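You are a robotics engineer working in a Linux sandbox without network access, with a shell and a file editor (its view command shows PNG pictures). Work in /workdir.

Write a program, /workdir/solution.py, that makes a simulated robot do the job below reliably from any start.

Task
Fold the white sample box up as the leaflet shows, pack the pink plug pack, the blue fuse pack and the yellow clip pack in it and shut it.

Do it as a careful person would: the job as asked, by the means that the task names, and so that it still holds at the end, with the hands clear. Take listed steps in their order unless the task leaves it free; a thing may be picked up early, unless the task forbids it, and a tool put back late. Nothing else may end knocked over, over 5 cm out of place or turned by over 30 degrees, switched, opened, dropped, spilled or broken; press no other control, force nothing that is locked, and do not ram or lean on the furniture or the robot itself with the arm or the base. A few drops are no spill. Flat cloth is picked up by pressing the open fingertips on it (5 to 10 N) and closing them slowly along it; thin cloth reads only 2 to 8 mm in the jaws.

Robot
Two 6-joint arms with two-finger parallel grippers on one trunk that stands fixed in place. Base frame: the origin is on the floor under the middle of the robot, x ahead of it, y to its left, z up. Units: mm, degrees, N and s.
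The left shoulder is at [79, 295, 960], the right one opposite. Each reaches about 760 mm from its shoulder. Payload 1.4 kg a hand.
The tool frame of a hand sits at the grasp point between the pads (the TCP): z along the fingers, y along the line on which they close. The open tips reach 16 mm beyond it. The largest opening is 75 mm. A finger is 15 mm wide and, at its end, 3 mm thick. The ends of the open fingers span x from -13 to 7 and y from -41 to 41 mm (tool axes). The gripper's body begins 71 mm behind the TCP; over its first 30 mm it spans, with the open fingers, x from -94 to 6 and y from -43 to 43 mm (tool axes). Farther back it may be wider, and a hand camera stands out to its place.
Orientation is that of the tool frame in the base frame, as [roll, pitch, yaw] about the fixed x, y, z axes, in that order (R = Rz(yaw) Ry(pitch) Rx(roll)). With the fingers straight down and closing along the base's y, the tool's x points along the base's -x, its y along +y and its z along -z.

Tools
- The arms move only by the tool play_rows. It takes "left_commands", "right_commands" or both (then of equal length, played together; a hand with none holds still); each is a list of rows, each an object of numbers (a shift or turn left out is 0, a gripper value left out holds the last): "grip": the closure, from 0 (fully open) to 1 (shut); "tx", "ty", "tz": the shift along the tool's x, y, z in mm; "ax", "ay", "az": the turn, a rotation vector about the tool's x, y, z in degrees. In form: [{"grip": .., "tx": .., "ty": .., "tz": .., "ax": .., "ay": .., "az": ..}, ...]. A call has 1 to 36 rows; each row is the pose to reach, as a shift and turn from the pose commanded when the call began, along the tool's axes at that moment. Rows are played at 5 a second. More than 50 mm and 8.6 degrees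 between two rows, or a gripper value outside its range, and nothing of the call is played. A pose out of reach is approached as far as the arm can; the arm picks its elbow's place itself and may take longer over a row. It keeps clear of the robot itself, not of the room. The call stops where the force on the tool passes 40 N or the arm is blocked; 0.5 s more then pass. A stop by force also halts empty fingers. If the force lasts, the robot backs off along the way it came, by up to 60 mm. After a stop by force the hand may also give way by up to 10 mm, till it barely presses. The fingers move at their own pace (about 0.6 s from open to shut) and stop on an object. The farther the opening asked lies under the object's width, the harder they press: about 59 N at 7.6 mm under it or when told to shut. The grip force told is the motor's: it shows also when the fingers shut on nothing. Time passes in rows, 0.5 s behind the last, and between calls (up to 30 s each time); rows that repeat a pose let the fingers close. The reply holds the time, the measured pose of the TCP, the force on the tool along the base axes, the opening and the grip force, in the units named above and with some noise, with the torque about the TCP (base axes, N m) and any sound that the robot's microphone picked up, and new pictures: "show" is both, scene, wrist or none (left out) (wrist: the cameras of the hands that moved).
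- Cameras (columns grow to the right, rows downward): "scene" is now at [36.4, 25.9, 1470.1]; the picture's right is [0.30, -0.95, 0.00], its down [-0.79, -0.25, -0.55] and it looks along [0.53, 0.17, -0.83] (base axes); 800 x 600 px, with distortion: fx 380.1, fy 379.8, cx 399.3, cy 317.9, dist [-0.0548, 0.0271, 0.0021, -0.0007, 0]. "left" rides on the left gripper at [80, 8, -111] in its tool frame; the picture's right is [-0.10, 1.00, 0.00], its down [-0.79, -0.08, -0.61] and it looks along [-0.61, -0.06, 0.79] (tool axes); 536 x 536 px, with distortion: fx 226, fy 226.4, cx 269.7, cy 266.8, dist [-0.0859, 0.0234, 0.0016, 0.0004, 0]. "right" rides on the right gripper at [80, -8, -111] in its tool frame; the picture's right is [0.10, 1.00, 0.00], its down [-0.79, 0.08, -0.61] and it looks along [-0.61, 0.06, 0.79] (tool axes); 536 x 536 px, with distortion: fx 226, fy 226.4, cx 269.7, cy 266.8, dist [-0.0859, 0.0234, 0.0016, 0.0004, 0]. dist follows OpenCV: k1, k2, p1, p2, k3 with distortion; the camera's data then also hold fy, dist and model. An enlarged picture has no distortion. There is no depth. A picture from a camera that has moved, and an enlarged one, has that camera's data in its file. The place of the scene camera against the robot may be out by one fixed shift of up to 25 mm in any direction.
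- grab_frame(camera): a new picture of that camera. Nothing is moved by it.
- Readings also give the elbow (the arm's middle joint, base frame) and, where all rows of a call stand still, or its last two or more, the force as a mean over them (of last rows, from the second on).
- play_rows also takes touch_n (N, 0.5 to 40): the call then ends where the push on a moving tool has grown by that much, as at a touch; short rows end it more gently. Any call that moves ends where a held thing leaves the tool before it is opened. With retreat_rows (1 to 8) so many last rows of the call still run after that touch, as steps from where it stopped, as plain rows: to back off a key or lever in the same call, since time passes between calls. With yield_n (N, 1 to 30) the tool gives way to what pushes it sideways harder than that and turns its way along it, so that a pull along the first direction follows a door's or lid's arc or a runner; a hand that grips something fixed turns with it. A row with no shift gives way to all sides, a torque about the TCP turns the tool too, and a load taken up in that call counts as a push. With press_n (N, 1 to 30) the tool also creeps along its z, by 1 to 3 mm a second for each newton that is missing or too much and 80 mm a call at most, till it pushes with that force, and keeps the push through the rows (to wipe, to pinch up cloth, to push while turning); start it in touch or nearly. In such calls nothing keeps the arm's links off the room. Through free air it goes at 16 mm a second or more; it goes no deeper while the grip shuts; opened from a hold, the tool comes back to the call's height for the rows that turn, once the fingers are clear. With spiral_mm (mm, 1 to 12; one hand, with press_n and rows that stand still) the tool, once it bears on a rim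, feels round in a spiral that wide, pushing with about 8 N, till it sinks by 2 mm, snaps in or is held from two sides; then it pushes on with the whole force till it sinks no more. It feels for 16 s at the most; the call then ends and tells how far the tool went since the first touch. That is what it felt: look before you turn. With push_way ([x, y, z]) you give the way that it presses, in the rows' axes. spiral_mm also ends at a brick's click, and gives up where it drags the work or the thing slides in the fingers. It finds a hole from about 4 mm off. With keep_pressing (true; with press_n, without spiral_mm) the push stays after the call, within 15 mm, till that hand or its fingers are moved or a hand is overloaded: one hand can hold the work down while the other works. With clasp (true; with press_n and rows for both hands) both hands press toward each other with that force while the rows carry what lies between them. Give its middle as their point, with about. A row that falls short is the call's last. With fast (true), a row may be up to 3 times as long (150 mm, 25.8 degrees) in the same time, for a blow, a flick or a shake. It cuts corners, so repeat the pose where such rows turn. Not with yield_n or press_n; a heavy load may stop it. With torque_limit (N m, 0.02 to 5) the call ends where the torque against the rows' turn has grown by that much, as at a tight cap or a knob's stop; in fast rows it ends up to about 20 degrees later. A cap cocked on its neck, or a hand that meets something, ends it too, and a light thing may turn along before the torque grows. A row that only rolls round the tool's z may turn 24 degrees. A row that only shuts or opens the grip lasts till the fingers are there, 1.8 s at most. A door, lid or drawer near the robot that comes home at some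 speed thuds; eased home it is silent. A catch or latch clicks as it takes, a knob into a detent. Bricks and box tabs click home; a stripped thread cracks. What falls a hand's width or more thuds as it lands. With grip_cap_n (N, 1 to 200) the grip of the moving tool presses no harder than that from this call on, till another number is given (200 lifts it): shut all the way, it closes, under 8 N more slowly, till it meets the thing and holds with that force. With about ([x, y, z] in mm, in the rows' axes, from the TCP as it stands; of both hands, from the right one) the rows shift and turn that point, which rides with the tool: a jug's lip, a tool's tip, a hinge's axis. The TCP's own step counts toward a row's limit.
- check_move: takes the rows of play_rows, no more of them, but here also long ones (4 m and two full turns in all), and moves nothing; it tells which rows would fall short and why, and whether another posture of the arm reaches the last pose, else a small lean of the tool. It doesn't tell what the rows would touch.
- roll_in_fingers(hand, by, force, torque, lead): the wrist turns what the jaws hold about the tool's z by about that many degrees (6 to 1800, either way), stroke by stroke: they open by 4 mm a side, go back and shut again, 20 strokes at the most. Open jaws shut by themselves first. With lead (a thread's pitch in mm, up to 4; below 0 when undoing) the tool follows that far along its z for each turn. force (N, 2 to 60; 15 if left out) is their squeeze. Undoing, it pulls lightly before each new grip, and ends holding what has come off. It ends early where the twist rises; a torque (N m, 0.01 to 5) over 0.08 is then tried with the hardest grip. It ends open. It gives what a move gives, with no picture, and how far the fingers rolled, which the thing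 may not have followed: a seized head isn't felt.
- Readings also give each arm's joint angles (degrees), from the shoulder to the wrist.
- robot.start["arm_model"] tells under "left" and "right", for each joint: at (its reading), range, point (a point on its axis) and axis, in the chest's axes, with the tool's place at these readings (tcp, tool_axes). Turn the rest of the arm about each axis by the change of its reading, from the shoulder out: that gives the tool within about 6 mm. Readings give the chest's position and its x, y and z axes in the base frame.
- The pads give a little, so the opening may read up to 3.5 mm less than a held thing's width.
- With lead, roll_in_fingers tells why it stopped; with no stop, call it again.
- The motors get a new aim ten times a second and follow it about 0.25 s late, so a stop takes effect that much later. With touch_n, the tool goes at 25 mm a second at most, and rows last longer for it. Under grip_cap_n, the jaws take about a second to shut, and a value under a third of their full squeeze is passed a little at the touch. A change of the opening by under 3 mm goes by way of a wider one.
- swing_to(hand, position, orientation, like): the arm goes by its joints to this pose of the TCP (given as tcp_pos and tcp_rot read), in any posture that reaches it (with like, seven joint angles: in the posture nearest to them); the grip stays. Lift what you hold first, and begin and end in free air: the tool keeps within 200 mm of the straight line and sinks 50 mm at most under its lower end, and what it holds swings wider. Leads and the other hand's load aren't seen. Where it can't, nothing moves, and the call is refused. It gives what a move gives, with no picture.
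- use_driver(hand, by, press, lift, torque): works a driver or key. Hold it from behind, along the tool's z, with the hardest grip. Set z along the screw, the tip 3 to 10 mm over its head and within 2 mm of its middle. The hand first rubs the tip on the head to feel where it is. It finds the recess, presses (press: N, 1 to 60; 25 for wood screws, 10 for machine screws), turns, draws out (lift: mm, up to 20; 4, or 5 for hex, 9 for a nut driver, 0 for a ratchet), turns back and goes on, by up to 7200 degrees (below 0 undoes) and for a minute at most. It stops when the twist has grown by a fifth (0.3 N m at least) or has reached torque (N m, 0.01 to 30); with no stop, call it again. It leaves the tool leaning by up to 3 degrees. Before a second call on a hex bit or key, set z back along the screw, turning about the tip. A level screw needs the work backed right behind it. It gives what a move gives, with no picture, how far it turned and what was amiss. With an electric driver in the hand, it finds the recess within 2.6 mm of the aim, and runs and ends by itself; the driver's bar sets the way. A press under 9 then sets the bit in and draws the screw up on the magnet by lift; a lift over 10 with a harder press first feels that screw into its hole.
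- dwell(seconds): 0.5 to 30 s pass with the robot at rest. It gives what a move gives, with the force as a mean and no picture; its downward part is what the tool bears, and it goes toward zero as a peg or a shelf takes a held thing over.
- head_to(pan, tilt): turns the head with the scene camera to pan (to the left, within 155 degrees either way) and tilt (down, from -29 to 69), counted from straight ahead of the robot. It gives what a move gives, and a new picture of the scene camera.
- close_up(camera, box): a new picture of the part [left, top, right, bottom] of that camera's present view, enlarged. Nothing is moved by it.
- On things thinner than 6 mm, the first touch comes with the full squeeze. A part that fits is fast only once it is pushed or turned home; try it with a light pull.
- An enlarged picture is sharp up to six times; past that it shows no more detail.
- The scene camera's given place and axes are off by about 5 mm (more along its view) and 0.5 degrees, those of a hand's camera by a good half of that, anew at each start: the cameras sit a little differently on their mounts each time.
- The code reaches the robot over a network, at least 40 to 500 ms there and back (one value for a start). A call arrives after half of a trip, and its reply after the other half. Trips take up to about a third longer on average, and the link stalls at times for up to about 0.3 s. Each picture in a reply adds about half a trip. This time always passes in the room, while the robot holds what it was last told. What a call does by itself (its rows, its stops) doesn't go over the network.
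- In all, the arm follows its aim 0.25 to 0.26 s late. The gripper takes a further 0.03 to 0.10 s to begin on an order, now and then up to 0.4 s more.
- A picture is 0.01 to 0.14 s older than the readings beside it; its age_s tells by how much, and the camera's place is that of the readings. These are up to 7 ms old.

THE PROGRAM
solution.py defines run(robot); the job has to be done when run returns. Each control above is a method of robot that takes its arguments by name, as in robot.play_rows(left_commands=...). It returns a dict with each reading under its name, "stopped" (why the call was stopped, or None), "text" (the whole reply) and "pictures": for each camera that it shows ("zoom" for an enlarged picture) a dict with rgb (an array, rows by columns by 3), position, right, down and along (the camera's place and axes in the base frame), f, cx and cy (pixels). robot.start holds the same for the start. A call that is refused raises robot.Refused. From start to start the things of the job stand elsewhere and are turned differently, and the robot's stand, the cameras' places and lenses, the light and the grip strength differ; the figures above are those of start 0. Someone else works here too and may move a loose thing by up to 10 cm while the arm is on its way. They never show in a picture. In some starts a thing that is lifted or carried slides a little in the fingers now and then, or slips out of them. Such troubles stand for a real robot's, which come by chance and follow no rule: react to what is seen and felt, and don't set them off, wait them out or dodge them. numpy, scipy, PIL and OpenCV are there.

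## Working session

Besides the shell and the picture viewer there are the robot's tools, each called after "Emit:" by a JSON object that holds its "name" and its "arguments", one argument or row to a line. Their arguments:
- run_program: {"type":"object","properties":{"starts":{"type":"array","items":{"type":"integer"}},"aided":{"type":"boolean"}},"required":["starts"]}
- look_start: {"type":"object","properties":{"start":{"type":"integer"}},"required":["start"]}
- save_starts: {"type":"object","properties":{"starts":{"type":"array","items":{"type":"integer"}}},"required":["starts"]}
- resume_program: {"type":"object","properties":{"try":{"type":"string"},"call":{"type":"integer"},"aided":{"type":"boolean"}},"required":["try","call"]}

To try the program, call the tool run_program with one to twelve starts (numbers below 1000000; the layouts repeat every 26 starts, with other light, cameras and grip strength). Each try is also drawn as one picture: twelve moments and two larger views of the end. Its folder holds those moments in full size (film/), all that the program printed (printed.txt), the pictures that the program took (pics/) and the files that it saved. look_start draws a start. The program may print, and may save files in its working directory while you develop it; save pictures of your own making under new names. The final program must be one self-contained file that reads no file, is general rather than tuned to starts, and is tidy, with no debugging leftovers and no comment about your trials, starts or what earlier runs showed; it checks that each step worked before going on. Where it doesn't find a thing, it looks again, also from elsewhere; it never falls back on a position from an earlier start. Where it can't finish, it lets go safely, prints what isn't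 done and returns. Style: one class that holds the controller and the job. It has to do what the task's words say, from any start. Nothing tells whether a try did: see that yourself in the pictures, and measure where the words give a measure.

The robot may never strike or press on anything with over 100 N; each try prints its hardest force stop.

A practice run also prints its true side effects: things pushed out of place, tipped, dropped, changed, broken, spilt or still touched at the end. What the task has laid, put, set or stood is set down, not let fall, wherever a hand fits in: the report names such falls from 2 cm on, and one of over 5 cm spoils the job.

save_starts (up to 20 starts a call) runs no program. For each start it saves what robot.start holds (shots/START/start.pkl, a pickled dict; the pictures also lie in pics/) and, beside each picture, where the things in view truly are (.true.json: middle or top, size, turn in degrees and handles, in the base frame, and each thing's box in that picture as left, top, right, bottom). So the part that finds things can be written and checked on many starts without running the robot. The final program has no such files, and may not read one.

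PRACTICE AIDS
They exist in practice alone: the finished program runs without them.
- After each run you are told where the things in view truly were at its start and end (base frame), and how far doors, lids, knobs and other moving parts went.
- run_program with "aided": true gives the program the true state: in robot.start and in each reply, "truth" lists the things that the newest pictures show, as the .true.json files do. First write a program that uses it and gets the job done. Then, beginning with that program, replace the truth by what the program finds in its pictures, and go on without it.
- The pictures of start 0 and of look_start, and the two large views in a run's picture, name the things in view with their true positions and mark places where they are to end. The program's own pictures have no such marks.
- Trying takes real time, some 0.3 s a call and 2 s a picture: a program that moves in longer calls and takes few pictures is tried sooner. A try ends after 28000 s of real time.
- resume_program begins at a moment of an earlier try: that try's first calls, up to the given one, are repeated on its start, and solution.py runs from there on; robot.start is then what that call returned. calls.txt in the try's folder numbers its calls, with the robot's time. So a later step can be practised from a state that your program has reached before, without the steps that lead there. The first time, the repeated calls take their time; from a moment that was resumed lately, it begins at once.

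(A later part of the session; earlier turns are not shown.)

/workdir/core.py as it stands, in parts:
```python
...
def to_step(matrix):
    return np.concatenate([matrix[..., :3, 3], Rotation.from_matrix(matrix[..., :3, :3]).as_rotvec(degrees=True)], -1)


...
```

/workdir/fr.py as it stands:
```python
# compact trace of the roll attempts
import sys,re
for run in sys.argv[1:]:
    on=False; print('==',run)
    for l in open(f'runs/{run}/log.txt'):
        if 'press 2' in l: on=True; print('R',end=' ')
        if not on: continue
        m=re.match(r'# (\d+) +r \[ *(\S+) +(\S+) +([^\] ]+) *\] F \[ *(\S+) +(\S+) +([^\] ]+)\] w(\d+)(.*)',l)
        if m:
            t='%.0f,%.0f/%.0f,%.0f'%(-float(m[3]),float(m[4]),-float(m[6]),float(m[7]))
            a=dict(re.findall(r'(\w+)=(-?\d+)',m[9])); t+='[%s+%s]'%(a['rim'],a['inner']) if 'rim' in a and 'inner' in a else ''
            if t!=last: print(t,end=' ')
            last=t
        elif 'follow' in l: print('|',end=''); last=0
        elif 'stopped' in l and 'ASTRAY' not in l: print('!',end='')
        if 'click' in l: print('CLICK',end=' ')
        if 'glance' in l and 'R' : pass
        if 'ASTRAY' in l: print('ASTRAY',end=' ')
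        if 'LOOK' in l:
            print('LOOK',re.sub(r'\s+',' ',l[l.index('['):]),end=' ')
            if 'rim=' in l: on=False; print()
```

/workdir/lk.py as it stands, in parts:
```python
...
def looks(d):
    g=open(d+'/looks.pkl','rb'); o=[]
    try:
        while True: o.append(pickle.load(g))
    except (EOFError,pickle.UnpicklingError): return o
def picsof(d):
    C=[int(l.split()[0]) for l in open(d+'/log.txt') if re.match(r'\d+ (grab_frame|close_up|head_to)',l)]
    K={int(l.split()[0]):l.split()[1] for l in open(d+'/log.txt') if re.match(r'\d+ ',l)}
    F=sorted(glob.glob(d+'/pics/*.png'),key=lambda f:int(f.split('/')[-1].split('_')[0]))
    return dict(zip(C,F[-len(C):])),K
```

```bash
cd /workdir; python3 fr.py 082_start213 082_start74 | cut -c1-900
```

```text
== 082_start213
R |105,49/0,-0 95,53/1,-0 86,57/2,0 71,59/3,1 |66,63/4,-1 |62,62/3,2 ASTRAY LOOK [-5.7 3.1 0.7] front=48 rim=12  
R |105,44/2,1 96,48/0,-0 86,53/1,1 72,55/3,1 |65,64/3,2 ASTRAY LOOK [-6.3 3.3 0.8] front=49 rim=12  
R |106,40/0,0 96,45/1,-0 86,50/2,-0 73,52/1,1 |82,49/-0,0 77,49/4,-0 |84,49/-0,-1 71,57/4,0 |63,63/3,1 ASTRAY LOOK [-6.8 3.8 0.9] front=50 rim=12  
R |106,37/1,0 96,42/1,0 86,47/3,-1 74,49/3,0 |82,50/-2,0 74,49/2,1 |83,49/-1,-1 75,50/2,-0 |83,49/-0,-1 74,52/2,-0 |67,61/3,1 |63,62/4,2 ASTRAY LOOK [-7.4 4.5 1.3] front=50 rim=12  
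R |106,35/1,1 96,39/2,1 87,43/3,1 75,45/4,2 |83,44/0,-1 76,46/3,0 |84,44/-1,-1 75,46/1,-0 |84,45/-1,-2 75,46/3,-0 ASTRAY LOOK [-6.5 7.5 3.1] front=50 rim=12  
R |105,38/1,1 96,42/2,1 86,47/1,0 73,49/3,0 |84,48/1,-1 73,49/3,1 |82,49/-0,-1 75,50/1,-1 |83,48/0,1 76,50/1,-1 ASTRAY LOOK [-6.8 8.4 3.6] front=50 rim=12  
R |106,39/2,0 96,43/1,1 87,49/1,0 73,51/2,1 |81,49/-1,0 76,50/3,-2 |82,50/0,0 71,57/3,1 |64,63/3,1 ASTRAY LOOK [-7.5 8.7 3.7] front=50 rim=12  
R |105,37/0,0 95,42/2,2 85,47/1,1 73,48/6,2 |82,49/-0,-0 73,49/2,0 |82,49/-0,0 74,49/3,-0 |84,49/-1,-1 74,51/1,-1 |71,55/4,1 |65,59/4,-0 |62,58/8,2 |60,57/6,4 |57,53/7,6 |57,49/3,8 |51,35/2,8 |51,32/0,6 |50,37/2,-2 !51,36/1,1 52,29/0,6 54,9/-2,6 54,8/-0,7 55,4/1,7 51,5/3,7 51,5/0,6 51,6/0,5 51,6/1,4 |!52,8/-2,1 55,7/2,1 59,7/-1,1 58,9/1,0 57,26/1,0 |58,25/-2,-0 59,20/0,16 58,19/1,18 59,19/2,19 |59,19/1,18 58,24/-1,4 54,21/1,0 51,66/0,-0 LOOK [-9.1 9.9 4.3] front=90 rim=90  
== 082_start74
R |106,45/0,1 96,51/0,-0 85,55/3,0 71,59/3,-1 |66,60/7,1 |65,59/6,2 |63,58/7,2 |61,57/6,4 |59,55/5,5 |56,51/5,6 |55,44/3,8 |56,39/0,8 |55,39/2,8 |49,47/2,-1 54,33/-2,4 56,28/-1,7 55,27/0,7 50,3/0,3 49,3/-0,3 50,3/-3,3 50,4/-1,1 50,4/-2,0 |!54,5/1,-2 55,10/1,-0 56,10/-3,0 58,10/2,-0 59,18/1,-0 57,25/-4,-1 |56,24/-2,0 CLICK 58,19/-1,15 61,1/-1,18 60,1/1,20 |59,2/1,12 57,4/4,-3 55,13/1,0 50,62/1,-0 |56,60/-4,-1 55,54/-1,1 56,52/-4,-0 58,47/-0,4 59,46/0,12 62,43/1,23 57,60/-1,-1 LOOK [-32.1 7.6 0.1] front=91 rim=87  
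```

View /workdir/runs/082_start76/film.png

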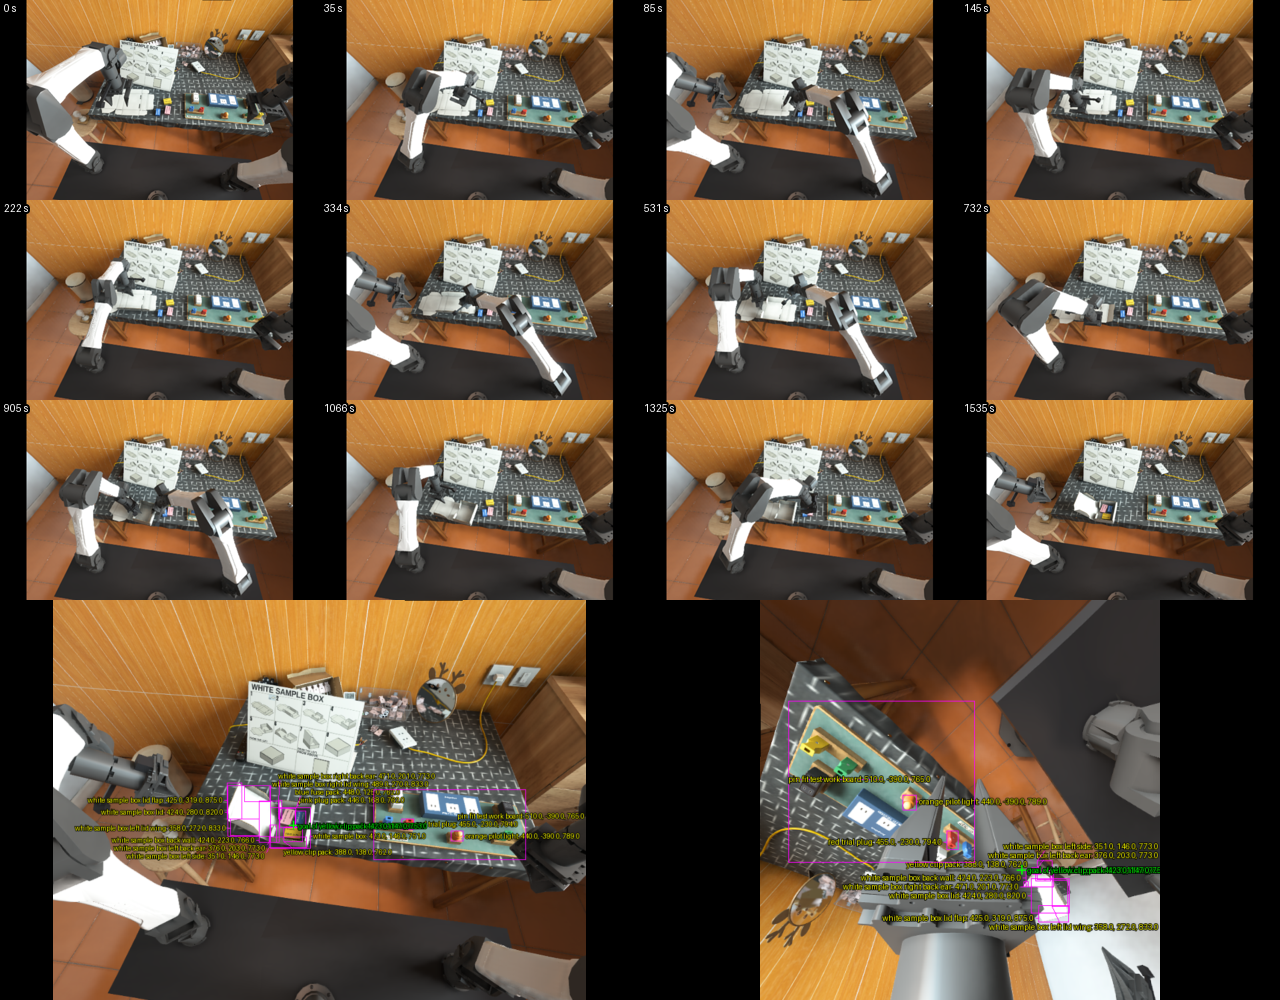

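```bash
cd /workdir; tail -22 runs/082_start76/log.txt | cut -c1-200; ls runs/082_start76/pics | tail -12; cat lk.py | head -60
```

```text
# 475     r [  5.3 -58.8  52.3] F [ 0.  1. -1.] w27  
476 play_rows 1508.0 [([-0.6, -0.2, 0.4], 0.0), ([-0.1, -0.9, -0.9], 26.9)] [] 
# 476     r [  5.4 -58.7  53.7] F [-0. -1. -1.] w27  
477 play_rows 1509.0 [([-0.5, -1.5, 0.9], 0.0), ([1.2, 1.1, -1.2], 26.9)] [] 
# 477     r [  6.6 -59.4  65. ] F [ 1.  1. -1.] w27  
#   off [ 1.4  0.6 -0.7]
478 play_rows 1513.3 [([0.4, -0.7, -0.7], 0.0), ([-0.2, 0.6, 0.1], 26.9)] [] 
479 play_rows 1519.4 [([0.9, 0.4, 0.2], 0.0), ([0.5, 0.0, 0.4], 26.9)] [] 
480 close_up None [] [] 
481 close_up None [] [] 
482 close_up None [] [] 
# 482   glance 0.21 [-9.6 -0.8  1.4]
# 482   glance 0.17 [-8.6  1.3 -1.4]
# 482   glance 0.19 [-9.6 -0.8  1.4]
483 close_up None [] [] 
# 483   glance 0.15 [ -7.6 -84.3   5.8]
# 483   glance 0.39 [-15.5   1.9  -4. ]
# 483   glance 0.16 [-21.9  43.9  -3. ]
484 close_up None [] [] 
# 484   glance 0.13 [ 5.5 -0.8  2.7]
# 484   glance 0.18 [ 6.6 -0.8  2.4]
# 484   glance 0.13 [ 5.5 -1.4  3. ]
506_zoom.json
506_zoom.png
538_zoom.json
538_zoom.png
539_zoom.json
539_zoom.png
540_zoom.json
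540_zoom.png
541_zoom.json
541_zoom.png
542_zoom.json
542_zoom.png
from st import *
def looks(d):
    g=open(d+'/looks.pkl','rb'); o=[]
    try:
        while True: o.append(pickle.load(g))
    except (EOFError,pickle.UnpicklingError): return o
def picsof(d):
    C=[int(l.split()[0]) for l in open(d+'/log.txt') if re.match(r'\d+ (grab_frame|close_up|head_to)',l)]
    K={int(l.split()[0]):l.split()[1] for l in open(d+'/log.txt') if re.match(r'\d+ ',l)}
    F=sorted(glob.glob(d+'/pics/*.png'),key=lambda f:int(f.split('/')[-1].split('_')[0]))
    return dict(zip(C,F[-len(C):])),K
```

```bash
cd /workdir; cat rp.py; cat st.py | head -40; cat > /tmp/e.py <<'E'
from lk import *
for s in (76,212):
    d=f'runs/082_start{s}'; P,K=picsof(d)
    for L in looks(d)[-3:]:
        print(s,L['n'],L['panels'],[(c,v[0],to_step(v[2])[[0,1,5]].round(1),v[3]) for c,v in L['views']])
    ims=[cv2.resize(cv2.imread(P[v[0]]),(640,480)) for c,v in L['views']][:4]
    while len(ims)<4: ims.append(ims[0]*0)
    cv2.imwrite(f'/tmp/v{s}.png',np.vstack([np.hstack(ims[:2]),np.hstack(ims[2:])]))
E
PYTHONPATH=$PYTHONPATH:. python3 /tmp/e.py
```

```text
# replay of the start of a final-build run from its pictures
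from st import *
def getpic(f):
    p=json.load(open(f[:-3]+'json')); p['rgb']=np.ascontiguousarray(cv2.imread(f)[...,::-1]); return p
class Feed:
    Refused=EOFError
    def __init__(s,d):
        s.start=pickle.load(open('/workdir/shots/7/start.pkl','rb'))
        s.F=[f for f in sorted(glob.glob(d+'/pics/*.png'),key=lambda f:int(f.split('/')[-1].split('_')[0])) if '/000_' not in f]; s.k=0
    def nxt(s,c):
        s.k+=1; return dict(s.start,pictures={c:getpic(s.F[s.k-1])})
    def head_to(s,**k): return s.nxt('scene')
    def close_up(s,**k): return s.nxt('zoom')
def begin(d):
    j=BoxJob(Feed(d)); j.find_blank(); j.find_leaflet(); j.find_packs(list(PACKS)); j.survey_table(); return j
def sview(j,f):
    p=getpic(f); return p,j.camera_place('scene',p)
FOLDED={**dict.fromkeys(PANELS,0.),'front':89,'rim':85,'near side':88,'far side':88,'near front ear':88,'far front ear':88,'near back ear':88,'far back ear':88,'near wing':91,'far wing':91,'flap':55}
def overlay(j,view):
    im=draw(j,view); H=cv2.convexHull(np.float32(j.ground[:,:2]))[:,0]; H=np.c_[H,np.zeros(len(H))]
    cv2.polylines(im,[j.project(*view,H).astype(np.int32)],True,(0,255,0),2); return im
import glob
open('/workdir/core.py','w').write(''.join(open(p).read() for p in sorted(glob.glob('/workdir/src/[0-8]*.py'))))
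from core import *
import pickle,re,json,time,sys
np.set_printoptions(precision=1,suppress=True,linewidth=200)
def short(n): return ''.join(w[0] for w in n.split()).upper() if ' ' in n else n
def states(d):
    g=open(d+'/states.pkl','rb'); o={}
    try:
        while True:
            k,s=pickle.load(g); o[k]=s
    except (EOFError,pickle.UnpicklingError): return o
def load(s,cls=BoxJob):
    j=cls.__new__(cls); j.__dict__.update(pickle.loads(s) if isinstance(s,bytes) else s); j.reading=j.saved_reading; return j
def at(d,n,cls=BoxJob):
    S=states(d); return load(S[max(k for k in S if k<=n)],cls)
def pic(d,n):
    C=[int(l.split()[0]) for l in open(d+'/log.txt') if re.match(r'\d+ (grab_frame|close_up|head_to)',l)]; F=sorted(glob.glob(d+'/pics/*.png'),key=lambda f:int(f.split('/')[-1].split('_')[0]))
    f=F[-len(C):][C.index(n)]; p=json.load(open(f[:-3]+'json')); p['rgb']=cv2.imread(f)[...,::-1]; return p,f.split('_')[-1][:-4]
def draw(j,view,f=None,span=1.5):
    im=np.ascontiguousarray(view[0]['rgb'][...,::-1]); P=j.box_edges(view,span)[0]
    for u in j.project(view[0],view[1],apply(j.box,P.mean(1))): cv2.circle(im,(int(u[0]*16),int(u[1]*16)),20,(0,0,255),-1,cv2.LINE_AA,4)
    if f: cv2.imwrite(f,im)
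    return im
76 440 () [('scene', 439, array([ 0.3,  0.3, -0. ]), 0.56), ('scene', 440, array([-0.8,  0.4, -0.3]), 0.54)]
76 449 () [('scene', 448, array([ 0.,  0., -0.]), 0.56), ('scene', 449, array([-1.1,  0.1, -0.3]), 0.54)]
76 484 ('lid', 'back') [('scene', 480, array([-1.4, -2.3, -0. ]), 0.36), ('scene', 481, array([-2.2,  0.3,  1.3]), 0.43), ('left', 482, array([-9.6, -0.8,  1.4]), 0.21), ('left', 483, array([-15.5,   1.9,  -4. ]), 0.39), ('left', 484, array([-8.9,  0.6, -1.7]), 0.18)]
212 554 () [('scene', 554, array([ 0.3, -0. ,  0. ]), 0.73)]
212 589 ('lid', 'back') [('scene', 587, array([-1.3, -1.5, -0.2]), 0.62), ('scene', 588, array([-0.1, -1.1, -0.5]), 0.56), ('left', 589, array([-3.4, 11.4,  0.1]), 0.28)]
212 672 ('lid', 'back') [('scene', 667, array([-12.7,  14.9,  -5.3]), 0.06), ('scene', 668, array([-31.1,  43.6, -24. ]), 0.18), ('scene', 669, array([-24.1,  44.5, -28.1]), 0.12), ('left', 670, array([-26.5,  33.6, -13.4]), 0.23), ('left', 671, array([-91. ,  15.3,  22.6]), 0.15), ('left', 672, array([-96.8, -20.4,  27.9]), 0.03)]
```

View /tmp/v76.png

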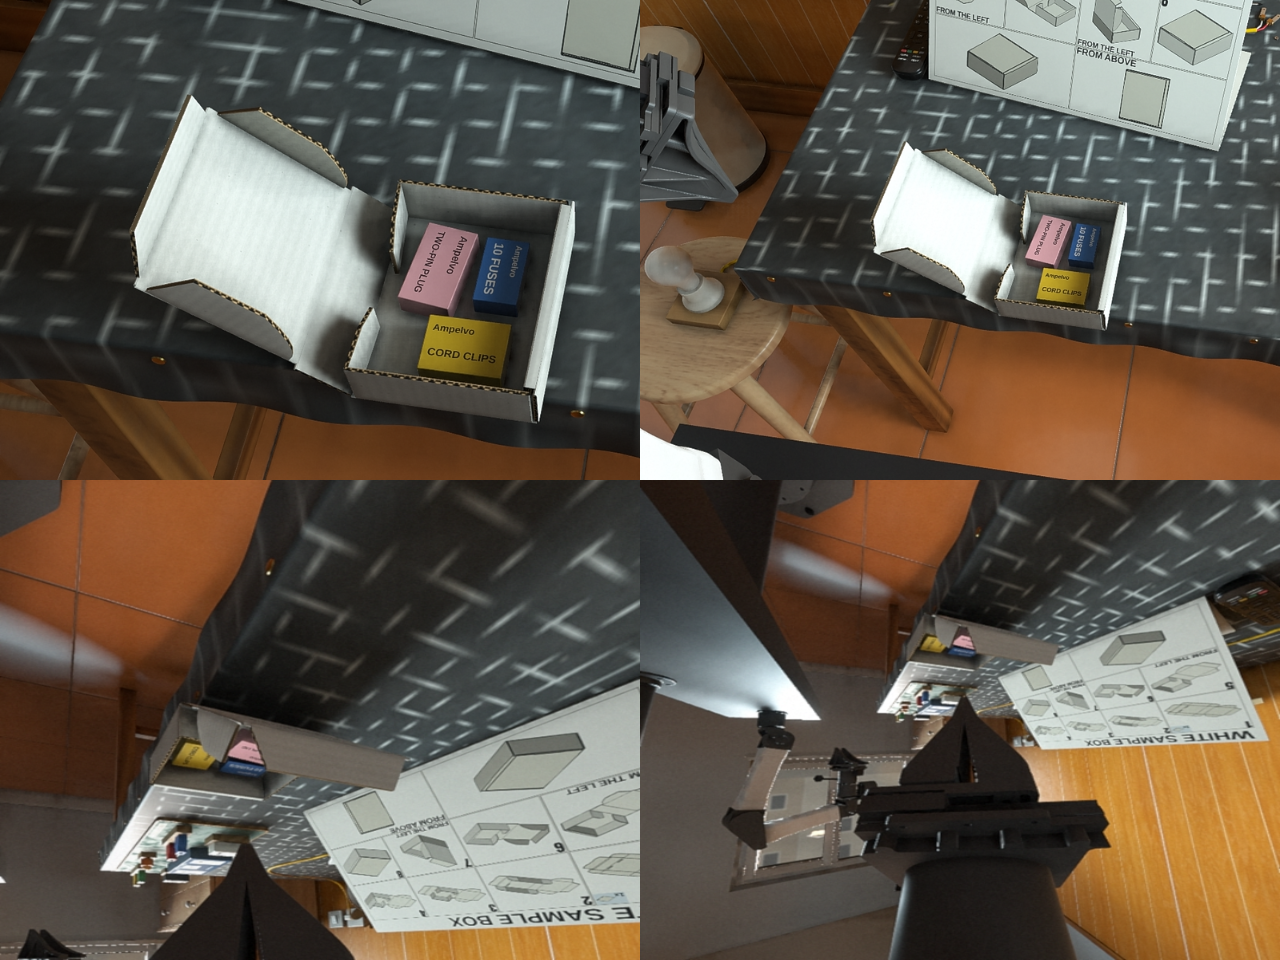

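```bash
cd /workdir; cat src/40_fold.py; awk '/^343 /{f=1} /^371 /{f=0} f' runs/082_start212/log.txt | cut -c1-170;  cat > /tmp/e.py <<'E'
from lk import *
d='runs/082_start212'; P,K=picsof(d)
print([(n,K[n]) for n in P if 340<n<372])
ns=[n for n in P if 343<n<372][:6]
ims=[cv2.resize(cv2.imread(P[n]),(520,440)) for n in ns]
cv2.imwrite('/tmp/v.png',np.vstack([np.hstack(ims[:3]),np.hstack(ims[3:])]))
E
PYTHONPATH=$PYTHONPATH:. python3 /tmp/e.py
```

```text
    # ---------------------------------------------------------------- folding a panel with one hand

    @staticmethod
    def crease_frame(panel, along=0.0):
        """A frame on the table under a panel's crease, with x toward its free edge."""
        _, point, axis, _ = PANELS[panel]
        return pose([*point, 0], turn("z", np.degrees(np.arctan2(axis[0], -axis[1])))) @ pose([0, along, 0])

    def pinch_poses(self, way, inset, rows, most=MOST_GIVE):
        """Poses and aims of a hand whose inner fingertip stands on the card, inset from a crease.

        A row holds the inward roll, the opening, the tip's height over the card, the push down, the pull inward
        and the share of the push that the outer fingertip bears.
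        """
        hand, crease, flip, tilt = way
        roll, opening, height, down, inward, share = np.array(rows, float).T
        upright, zero = turn("x", tilt) @ turn("z", 90 * flip) @ DOWN, 0 * roll
        inner = np.c_[zero + np.clip(-40 * upright[2, 0], -6, 7), flip * opening / 2, zero + TIP]
        lift = CARD + height + 2 * np.sin(np.radians(np.maximum(roll, 0)))
        tools = crease[..., None, :, :] @ placed(np.c_[zero - inset, zero, lift], turn("y", -roll) @ upright, inner)
        forces = np.c_[-inward, zero, -down] @ inv(crease[..., :3, :3])
        return tools, self.pushing(hand, tools, forces, inner - np.outer(share * flip * opening, [0, 1, 0]), most)

    def pinch_room(self, way, inset, rows):
        """The poses of a pinch, and how much room the arm has at each."""
        tools, aims = self.pinch_poses(way, inset, rows, PASSING_GIVE)
        tips = self.ground_room(moved_by(way[1], [(-inset, 0, 0), (FULL_OPENING - inset + 2, 0, 1)])).min(-1, keepdims=True)
        return tools, np.minimum(np.minimum(self.reach_room(way[0], tools) - 3, self.reach_room(way[0], aims)), tips)

    def pinch_strength(self, way, inset):
        """The share of a pinch's usual forces that the soft arm can bring up."""
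        tools, aims = self.pinch_poses(way, inset, [(0, FULL_OPENING, 0, PINCH_PUSH, PINCH_PULL, 0)], np.inf)
        return min(1.0, 0.85 * PASSING_GIVE / norm((aims - tools)[0, :3, 3]))

    @staticmethod
    def pinched_angle(width, inset, roll, opening):
        """How far a panel is bent when the outer finger bears on it."""
        beyond = opening - inset * np.cos(np.radians(roll)) - CARD / 2
        if beyond > 0:
            return roll + np.degrees(np.arccos(min(beyond / width, 1)))
        return roll + 90 + np.degrees(np.arctan2(-beyond, inset * np.sin(np.radians(roll)) + CARD))

    def plan_pinch(self, panel, inset, openings):
        """How far a pinch can roll, and the hand, place, way round and tilt that suit it best."""
        rolls, ears_count = np.arange(-2, 31, 4), panel != "rim" and self.angle["far back ear"] > 45
        others = [n for n in self.raised() if (ears_count if n.endswith(" ear") else not self.rides_on(n, [panel]))]
        rows = [(r, openings[int(r > 10)], 0, PINCH_PUSH, PINCH_PULL, 0) for r in rolls]
        best = (-np.inf, 0, None)
        choices = list(product(TILTS, HANDS, enumerate(PINCHES[panel][1]), (1, -1)))
        for (tilt, hand, (rank, along), flip), whim in zip(choices, self.whims(len(choices))):
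            way = hand, self.crease_frame(panel, along), flip, tilt
            heading = (inv(self.box @ way[1]) @ self.where(hand))[1, 0]
            bonus = whim + 3 * (hand == "left") - flip * heading - 0.7 * rank - 0.25 * abs(tilt - 22 * flip * (panel == "rim"))
            if 35 + bonus <= best[0]:
                continue
            tools, room = self.pinch_room(way, inset, rows)
            if room[0] > 0:
                bulk = self.bulk(hand, tools, openings[1])
                room = np.min([room, self.world_gap(bulk) - 3] + [self.card_gap(bulk, [n]) - 3 for n in others], 0)
            top = rolls[np.cumprod(room > 0) > 0].max(initial=-99)
            score = min(top, 30) + min(room[0], 20) / 4 + bonus + 20 * (self.pinch_strength(way, inset) - 1)
            if score > best[0]:
                best = (score, top, way)
        return best[1:]

    def pinch(self, panel, goal, seconds, vigour):
        """Stand one fingertip beside a crease, take the panel's edge with the other, and roll and close the hand.

        The edge slides up the pad, and lets the jaws close, only once the panel stands steeply between them.
        """
        width, bent = PINCHES[panel][0], max(self.bent(panel), 0)
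        rise = np.sin(np.radians(bent))
        edge = width * np.cos(np.radians(bent)) + CARD / 2 * rise
        inset = min(FULL_OPENING - 5 - edge, width + 6)
        span, wide, push = inset + edge, FULL_OPENING, vigour * np.interp(bent, (20, 50), (PINCH_PUSH, 17))
        top, way = self.plan_pinch(panel, inset, (span, span - 10 - 40 * rise))
        if top < 14:
            raise Astray("the box's %s is out of reach" % panel)

        def aims_for(rows, most=MOST_GIVE):
            return list(self.pinch_poses(way, inset, rows, most)[1])

        steep = np.degrees(np.arcsin(min(rise + inset / width * np.sin(np.radians(top)), 1)))
        jammed = inset * np.cos(np.radians(top)) + width * np.cos(np.radians(steep))
        shut = max((w for w in range(4, 66) if self.pinched_angle(width, inset, top, w) >= goal), default=4)
        hand, shut = way[0], max(shut, (jammed - 9) * (steep < 32))
        likely = np.interp(steep, (35, 62), (max(jammed, shut), shut))
        heights = (12 + width * rise, 4, 0, -4, -9)
        above, *landing = self.pinch_poses(way, inset - 4.5, [(-2.3, wide, z, 0, 0, 0) for z in heights])[0]
        self.approach(hand, above, wide)
        self.push(hand, landing + aims_for([(-2.3, wide, 0, 0.8 * push, 2, 0.35)]), 12.0)

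        rolls, pull = np.linspace(3, top, 2 + int(top / 8)), vigour * PINCH_PULL * np.interp(bent, (15, 30), (1, 0.6))
        rows = [(-2.3, span, 0, push, pull * t, 0.45 - 0.3 * t) for t in (0.4, 0.6, 0.7, 0.8, 0.9, 1)]
        rows += [(r, max(span - r * (0.3 + 0.8 * rise), likely), 0, push, np.interp(r, (10, 25), (pull, 4)), -0.1) for r in rolls]
        aims = aims_for(rows, np.r_[[MOST_GIVE] * 5, np.interp([0, *rolls], (10, 25), (PASSING_GIVE, 125))][:, None])
        aims += aims_for([(top, max(likely, shut + 8), 0, push, 2, 0)] * 6)
        grip = PINCH_GRIP * min(vigour, self.pinch_strength(way, inset))
        release = aims_for([(top, (likely + wide) / 2, 0, 16, 0, 0)] + [(top, wide, 0, down, 0, 0) for down in (14, 12, 8, 0)])
        if steep > 66:
            self.push(hand, aims + aims_for([(top, shut, 0, 14, 2, 0)], 70), 40.0, shut, grip_cap_n=grip)
            self.wait(seconds)
            self.push(hand, release, 40.0, wide)
        else:
            aims += aims[-1:] * (MOST_ROWS - len(self.rows_for(hand, aims + release, 40.0, 0)[0]))
            self.push(hand, aims + release, 40.0, [shut] * len(aims) + [wide] * len(release), grip_cap_n=grip)
        self.push(hand, aims_for([(top - 8, wide, 15, 0, 0, 0), (0, wide, 65, 0, 0, 0)]))

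    def bent(self, panel):
        """How far a panel is bent; the narrow rim counts with both its creases."""
        return self.angle[panel] * (1 + (panel == "rim"))

    def bend(self, panel, goal, seconds, enough, *later):
        """Bend a panel toward one angle, for some seconds, till it springs back no farther than to another.

        When it falls just short a little less will do, and from the second time on it is bent farther. After each stop
        by force the hand pushes less.
        """
        def act():
            close.append(self.bent(panel) > 0.9 * enough)
            self.make_room(panel, *later)
            self.pinch(panel, goal + 4 * sum(close[:-1]), seconds, max(0.9 ** (self.stops - stops), 0.7))

        close, stops = [], self.stops
        self.repeat(act, [panel], lambda: self.bent(panel) >= enough * 0.98 ** sum(close), 16,
                    "the box's %s would not fold up" % panel)

343 close_up None [] [] 
# 343   glance 0.16 [-0.6  3.6 -0.1]
# 343   glance 0.18 [-9.6 -6.1 -6.4]
# 343   glance 0.16 [-0.6  3.6 -0.1]
# 343 LOOK t1027/1282/170 0.79 0.18 c0.56 [-58.7   2.6   7. ] FW=94 
#   pinch flap 30 ('left', array([ 20. , 217.6]), (-1, -15)) inset 36
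344 play_rows 1038.5 [([-0.5, -0.1, 0.7], 75.0), ([0.3, -0.4, 0.1], 0.0)] [] 
345 grab_frame None [] ['taken'] 
# 345   glance 0.74 [-1.8  1.6 -0.4]
346 play_rows 1041.6 [([-0.6, 6.2, 22.3], 74.5), ([-0.3, -0.4, 0.8], 0.0)] [] 
347 play_rows 1043.1 [([-1.1, 5.5, 22.5], 67.0), ([1.4, -0.7, 0.5], 0.0)] ["left hand out of reach, approached as far as the arm can: row 1 (row 1: the arm would meet the
348 play_rows 1045.4 [([-0.2, -0.1, -0.5], 75.0), ([-0.1, 0.3, 0.5], 0.0)] [] 
349 swing_to 1046.3 [([-0.9, 1.3, -0.1], 75.0), ([0.9, -0.3, 0.0], 0.0)] [] 
350 play_rows 1050.7 [([0.8, -0.2, -0.4], 75.0), ([0.7, -0.4, 0.4], 0.0)] [] 
351 close_up None [] [] 
352 close_up None [] [] 
# 352   glance 0.24 [-1.1  3.  -0.3]
# 352   glance 0.25 [-1.1  2.6 -0.2]
# 352   glance 0.24 [-1.1  3.  -0.3]
# 352 LOOK t1051/1315/177 0.78 0.25 c0.62 [-63.4  -1.3   9.6] flap=-3 
#   pinch flap 30 ('left', array([ 20. , 217.6]), (-1, -15)) inset 36
353 play_rows 1062.3 [([0.2, 0.0, 1.1], 75.0), ([0.4, -0.4, 0.3], 0.0)] [] 
354 grab_frame None [] ['taken'] 
# 354   glance 0.79 [-1.8  2.  -0.4]
355 play_rows 1065.2 [([-2.2, 3.2, 18.0], 74.7), ([-0.2, 0.0, -0.4], 0.0)] ["left hand out of reach, approached as far as the arm can: row 8 (row 8: the arm would meet th
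356 play_rows 1066.1 [([-1.0, 4.1, 17.2], 67.0), ([-0.6, -0.4, -0.3], 0.0)] ["left hand out of reach, approached as far as the arm can: row 1 (row 1: the arm would meet t
357 play_rows 1068.4 [([0.2, -0.1, -1.3], 75.0), ([-0.4, -0.1, -0.5], 0.0)] [] 
358 swing_to 1069.3 [([-1.2, -0.4, -0.4], 75.0), ([-0.6, 0.2, 0.3], 0.0)] [] 
359 play_rows 1073.6 [([-1.0, -0.7, 0.3], 75.0), ([0.1, 0.4, -0.3], 0.0)] [] 
360 close_up None [] [] 
361 close_up None [] [] 
# 361   glance 0.25 [-1.1  2.9 -0.3]
# 361   glance 0.25 [-1.1  2.4 -0.2]
# 361   glance 0.25 [-1.1  2.9 -0.3]
# 361 LOOK t1074/1350/183 0.78 0.25 c0.62 [-65.1  -3.4  10.6] flap=-2 
#   pinch flap 30 ('left', array([ 38. , 217.6]), (-1, -30)) inset 36
362 play_rows 1084.0 [([-0.4, -0.1, -0.1], 75.0), ([-0.3, -0.2, -0.5], 0.0)] [] 
363 grab_frame None [] ['taken'] 
# 363   glance 0.83 [-3.6  1.4 -0.9]
364 play_rows 1086.5 [([-4.8, 1.2, 17.2], 74.8), ([0.6, 0.6, -0.3], 0.0)] ["left hand out of reach, approached as far as the arm can: row 6 (row 6: the arm would meet the
365 play_rows 1087.6 [([-6.8, 0.9, 13.9], 65.7), ([-0.1, -0.2, -1.2], 0.0)] ["left hand out of reach, approached as far as the arm can: row 1 (row 1: the arm would meet t
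366 play_rows 1090.0 [([1.5, -0.1, -0.9], 74.5), ([0.5, -0.1, -0.1], 0.0)] [] 
367 swing_to 1091.0 [([0.6, 0.7, -1.4], 74.5), ([0.5, -0.1, -0.3], 0.0)] [] 
368 play_rows 1095.3 [([-0.7, -0.9, -0.3], 74.5), ([0.4, -0.6, -0.2], 0.0)] [] 
369 close_up None [] [] 
370 close_up None [] [] 
# 370   glance 0.30 [-1.4  4.1 -0.4]
# 370   glance 0.29 [-0.6  3.1 -0. ]
# 370   glance 0.30 [-1.4  4.1 -0.4]
# 370 LOOK t1095/1391/189 0.76 0.3 c0.62 [-65.4  -3.7  10.8] flap=-3 
#   pinch flap 30 ('left', array([ 38. , 217.6]), (-1, -30)) inset 36
[(342, 'close_up'), (343, 'close_up'), (345, 'grab_frame'), (351, 'close_up'), (352, 'close_up'), (354, 'grab_frame'), (360, 'close_up'), (361, 'close_up'), (363, 'grab_frame'), (369, 'close_up'), (370, 'close_up')]
```

View /tmp/v.png

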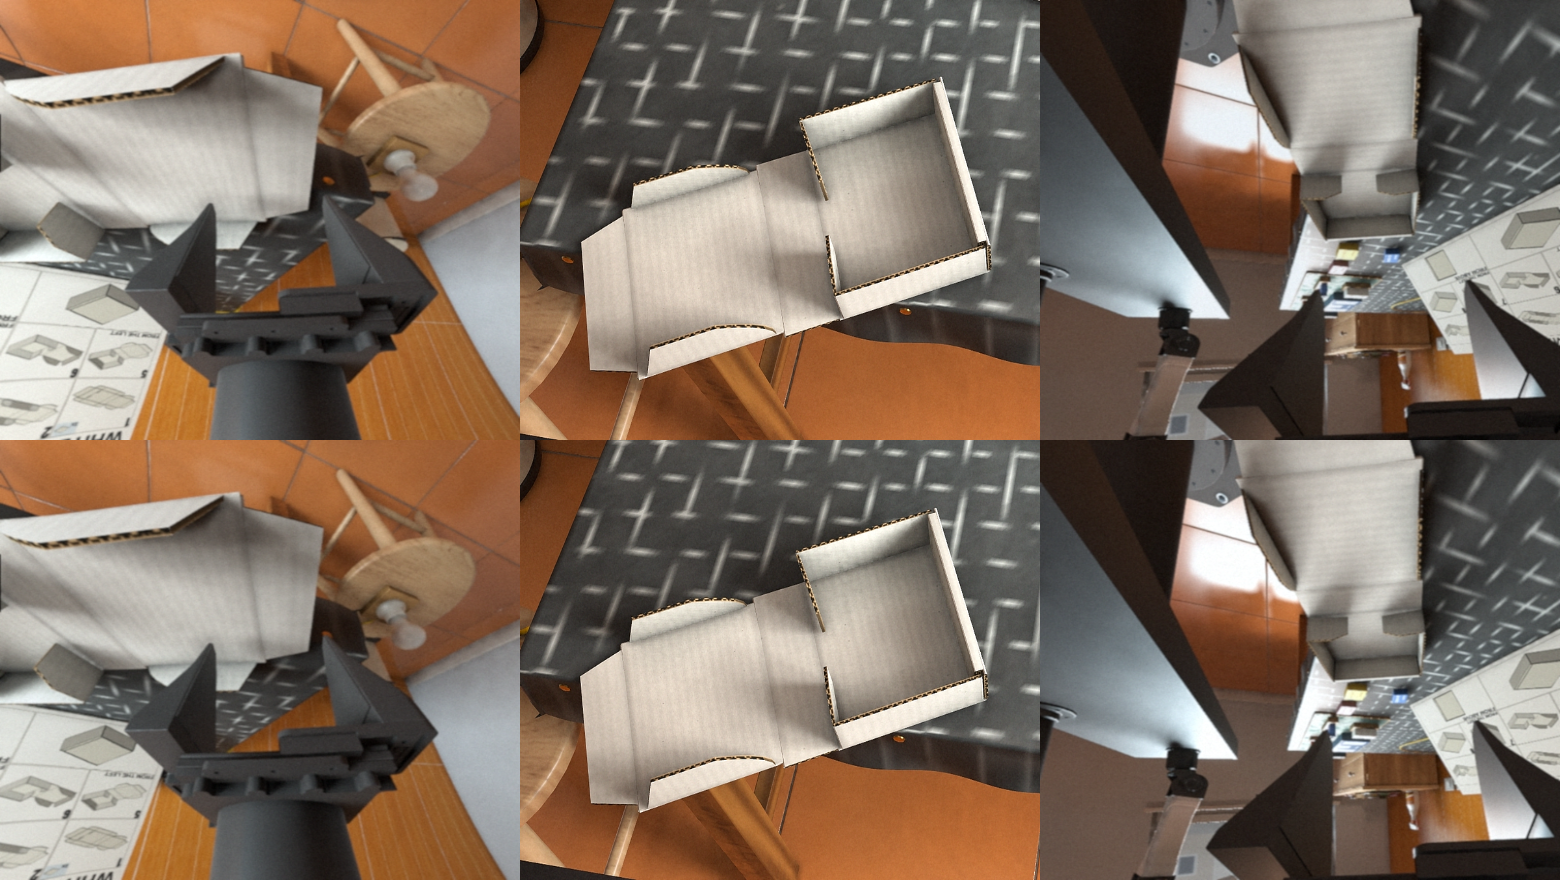

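```bash
cd /workdir; grep '^347 \|^364 ' runs/082_start212/log.txt | cut -c90-700; grep -c "would meet" runs/07[6-9]_*/log.txt runs/08[12]_*/log.txt | grep -v ':0'; cat src/35_shift.py; grep -n "def survey_table" -A32 src/20_see.py; grep -n "def ground_room" -A8 src/*.py
```

```text
 of reach, approached as far as the arm can: row 1 (row 1: the arm would meet the robot's body; short by 10.0 mm and 2.0 degrees)"] 
 of reach, approached as far as the arm can: row 6 (row 6: the arm would meet the robot's body; short by 9.0 mm and 2.0 degrees)"] 
runs/076_start52/log.txt:3
runs/077_start78/log.txt:2
runs/078_start104/log.txt:2
runs/078_start110/log.txt:2
runs/078_start114/log.txt:4
runs/079_start130/log.txt:2
runs/081_start156/log.txt:4
runs/081_start42/log.txt:3
runs/081_start43/log.txt:4
runs/081_start47/log.txt:4
runs/081_start48/log.txt:4
runs/082_start212/log.txt:31
runs/082_start73/log.txt:5
runs/082_start74/log.txt:2
    # ---------------------------------------------------------------- bringing the box within reach

    def ground_room(self, points):
        """How much room a fingertip has at points of the box frame: beside the packs, and where the table surely is."""
        on_table = 2 * (-4 - outside(self.ground, apply(self.box, points)))
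        return np.minimum(np.where(points[..., 2] > 0, np.inf, on_table), self.pack_gap(points, self.unstowed()) - 9)

    def bearing(self, shifts):
        """By how much the box's middle would lie safely on the table after each of some shifts."""
        return -35 - outside(self.ground, moved_by(self.box @ shifts, [(0, -30, 0), (0, 75, 0)])).max(1)

    def step_room(self, step, shifts):
        """How much room there would be for a step after each of some shifts; the empty box may be nearer to the edge."""
        return np.minimum(self.work_room(step, shifts), self.bearing(shifts) + 12 * (step != "lid"))

    def work_room(self, step, shifts):
        """How much room the hands would have for a step after each of some shifts of the box."""
        if step in PINCHES:
            width, places = PINCHES[step]
            rows = [(-2, FULL_OPENING, 0, PINCH_PUSH, PINCH_PULL, 0), (26, 30, 0, PINCH_PUSH, PINCH_PULL, 0)]
            frames = [shifts @ self.crease_frame(step, along) for along in places[-2:]]
            ways = product(HANDS, frames, (1, -1), TILTS)
            return np.max([self.pinch_room(way, 70 - width, rows)[1].min(-1) for way in ways], 0)
        if step.endswith(" ear"):
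            courses = self.ear_courses(step)[1]
            best = courses[np.argsort(-self.ear_room(step, courses))[:4]]
            return np.max([self.ear_room(step, shifts[:, None] @ course) for course in best], 0) - 2
        strokes, spots = STRADDLES[step]
        rooms = [np.max([self.straddle_room((hand, shifts @ self.crease_frame(panel), flip, tilt), rows) - 0.2 * abs(tilt)
                         for tilt in range(-32, 33, 8)], 0) for (hand, panel, flip), rows in strokes.items()]
        return np.min(rooms + [self.ground_room(moved_by(shifts, spots)).min(-1)], 0)

    def shift_costs(self, shifts):
        """What speaks against each of some shifts of the box; the first of them is none.

        The box may hang over the table's edge, and nudge a pack that surely stays on the table.
        """
        stages = np.stack([shifts, from_step(to_step(shifts) / 2)])
        edges = moved_by(self.box @ stages, self.box_points()[::2])
        toward_robot = self.ground - 300 * self.leaflet[:3, 0]
        within = 6 - outside(np.vstack([self.ground, toward_robot]), edges).max((0, 2))
        before_trunk = apply(self.table, edges)[..., 0].min((0, 2)) - TRUNK_FRONT
        rooms, steps = np.transpose([within, before_trunk, self.bearing(shifts)]), abs(to_step(shifts))
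        costs = np.where((rooms < np.minimum(rooms[0], 0)).any(1), np.inf, 0.04 * norm(steps[:, :2], axis=1) + 0.1 * steps[:, 5])
        for name in self.unstowed():
            nudged = self.pack_gap(apply(inv(self.box), edges), [name]).min((0, 2))
            stays = outside(self.ground, (self.box @ shifts @ inv(self.box) @ self.packs[name][0])[:, :3, 3]) < -22
            costs += np.where(nudged < min(4, max(nudged[0], 0.1)), np.where(stays, 9, np.inf), 0)
        return np.r_[0, costs[1:]]

    def best_shift(self, steps):
        """The least shift of the box that makes room for a step and, if it can, for those that follow."""
        x, y, yaw = (np.r_[0, a.ravel()] for a in np.meshgrid(range(-132, 73, 12), range(-120, 76, 15), range(-36, 37, 6)))
        shifts = pose(np.c_[x, y, 0 * x], turn("z", yaw))
        costs = self.shift_costs(shifts)
        shifts, costs = shifts[costs < np.inf], costs[costs < np.inf]
        first, *later = (self.step_room(step, shifts) for step in steps)
        merits = np.minimum(first, 10) + 3 * np.minimum(first, 5) + 0.4 * sum(np.clip(room, -15, 8) for room in later)
        best = np.argsort(costs - merits)[:12]
        return shifts[max(best, key=lambda k: merits[k] - costs[k] + (k > 0) * 2 * min(self.side_grip(shifts[k])[0], 0))]

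    def side_grip(self, shift):
        """The best way to hold a side from above through a shift: its merit, hand and pose."""
        plans = []
        for side, hand, y, flip, tilt in product(("near side", "far side"), HANDS, (0, 20, -20), (1, -1), TILTS):
            sign = np.sign(PANELS[side][1][0])
            grasp = placed(apply(self.panel_pose(side), (101 * sign, y, CARD / 2)), turn("y", sign * (90 - self.angle[side]))
                           @ turn("x", tilt) @ turn("z", 90 * flip) @ DOWN, (0, 0, 8))
            ends = np.array([grasp @ pose([0, 0, -35]), grasp, shift @ grasp, shift @ grasp @ pose([0, 0, -50])])
            if self.angle[side] >= 45:
                room = min(self.reach_room(hand, ends).min(), self.world_gap(self.bulk(hand, ends, 30)).min(), 20)
                plans.append((room - 0.2 * abs(tilt) - 0.1 * abs(y) + 3 * (hand == "left") - 2 * sign, hand, grasp))
        return max(plans, key=lambda p: p[0])

    def slide_box(self, shift):
        """Take the box by a side and slide it over the table."""
        _, hand, grasp = self.side_grip(shift)
        self.approach(hand, grasp @ pose([0, 0, -35]), 34)
        self.push(hand, [grasp], 10.0)
        self.push(hand, [], opening=0, rest=4, grip_cap_n=30)
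        self.push(hand, [pose([0, 0, 2]) @ shift @ grasp], 6.0, rest=1)
        self.box = self.box @ shift
        self.settle(hand, 4)
        self.push(hand, [grasp] * 4 + [grasp @ pose([0, 0, -50])], 15.0, 34)

    def make_room(self, *steps):
        """Slide the box, if need be, to where there is room for the first of some steps."""
        for _ in range(3):
            if self.angle["near side"] < 45 or self.step_room(steps[0], pose()[None])[0] > 0:
                return
            shift = self.best_shift(steps)
            if apart(shift, pose()) < 1:
                return
            self.attempt(lambda: self.slide_box(shift), [])

179:    def survey_table(self):
180-        """Note where the table surely is free: around the blank and the packs, from its near edge to the leaflet.
181-
182-        The edge lies above the line where, toward the robot, the table's hue gives way to that of the floor.
183-        """
184-        picture, (x, y, z) = self.lens["scene"], self.table[:3, 3]
185-        xs, camera = np.arange(x, max(x - 330, TRUNK_FRONT + 50), -2.0), self.table @ self.camera_place("scene", picture)
186-        view = self.top_view(picture, camera, self.balanced(picture), xs, np.arange(y - 420, y + 200, 4.0), z - TABLE_SIDE)
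187-        hues = np.median(unit(view), 0)
188-        unlike = norm(hues - hues[0], axis=1)
189-        edge = xs[np.cumsum(unlike - unlike.max() / 2).argmin()]
190-        lying = apply(self.table, np.vstack([self.box_points()] + [place[:3, 3] for place, _ in self.packs.values()]))
191-        right, left = lying[:, 1].min(), lying[:, 1].max()
192-        foot = apply(self.table @ self.leaflet, [(-18, end - y, 0) for end in (right, left - 30)])
193-        ground = np.vstack([lying, foot, (edge, right, z), (edge, left, z)])
194-        self.ground = apply(inv(self.table), np.maximum(ground, (edge, -np.inf, -np.inf)))
195-
196-    # ---------------------------------------------------------------- learning where the hands truly are
197-
198-    def card_around_tips(self, hand, camera):
199-        """How many pixels of plain card a hand's camera sees around the open fingertips, from a pose over the blank."""
200-        tips, eye = apply(camera @ inv(self.mount[hand]), OPEN_TIPS), camera[:3, 3]
201-        behind = eye + (tips - eye) * eye[2] / np.maximum(eye[2] - tips[:, 2:], 1)
202-        on_card = np.min([outside(p[3], behind) for p in PANELS.values()], 0).max() < 1
203-        return on_card * cdist(*(self.project(self.lens[hand], camera, p) for p in (tips, self.blank_edges()[0]))).min()
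204-
205-    def sight_fingertips(self, hand):
206-        """Note the rays from a hand's camera to its open fingertips, if both stand out against the white card."""
207-        middle = self.project(self.lens[hand], self.mount[hand], OPEN_TIPS).mean(0)
208-        reply = self.robot.close_up(camera=hand, box=[int(v) for v in (*(middle - 85), *(middle + 85))])
209-        picture = reply["pictures"]["zoom"]
210-        image, expected, found = self.whiteness(picture, 0.7), self.project(picture, self.mount[hand], OPEN_TIPS), []
211-        for u, v in expected:
src/35_shift.py:3:    def ground_room(self, points):
src/35_shift.py-4-        """How much room a fingertip has at points of the box frame: beside the packs, and where the table surely is."""
src/35_shift.py-5-        on_table = 2 * (-4 - outside(self.ground, apply(self.box, points)))
src/35_shift.py-6-        return np.minimum(np.where(points[..., 2] > 0, np.inf, on_table), self.pack_gap(points, self.unstowed()) - 9)
src/35_shift.py-7-
src/35_shift.py-8-    def bearing(self, shifts):
src/35_shift.py-9-        """By how much the box's middle would lie safely on the table after each of some shifts."""
src/35_shift.py-10-        return -35 - outside(self.ground, moved_by(self.box @ shifts, [(0, -30, 0), (0, 75, 0)])).max(1)
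src/35_shift.py-11-
```

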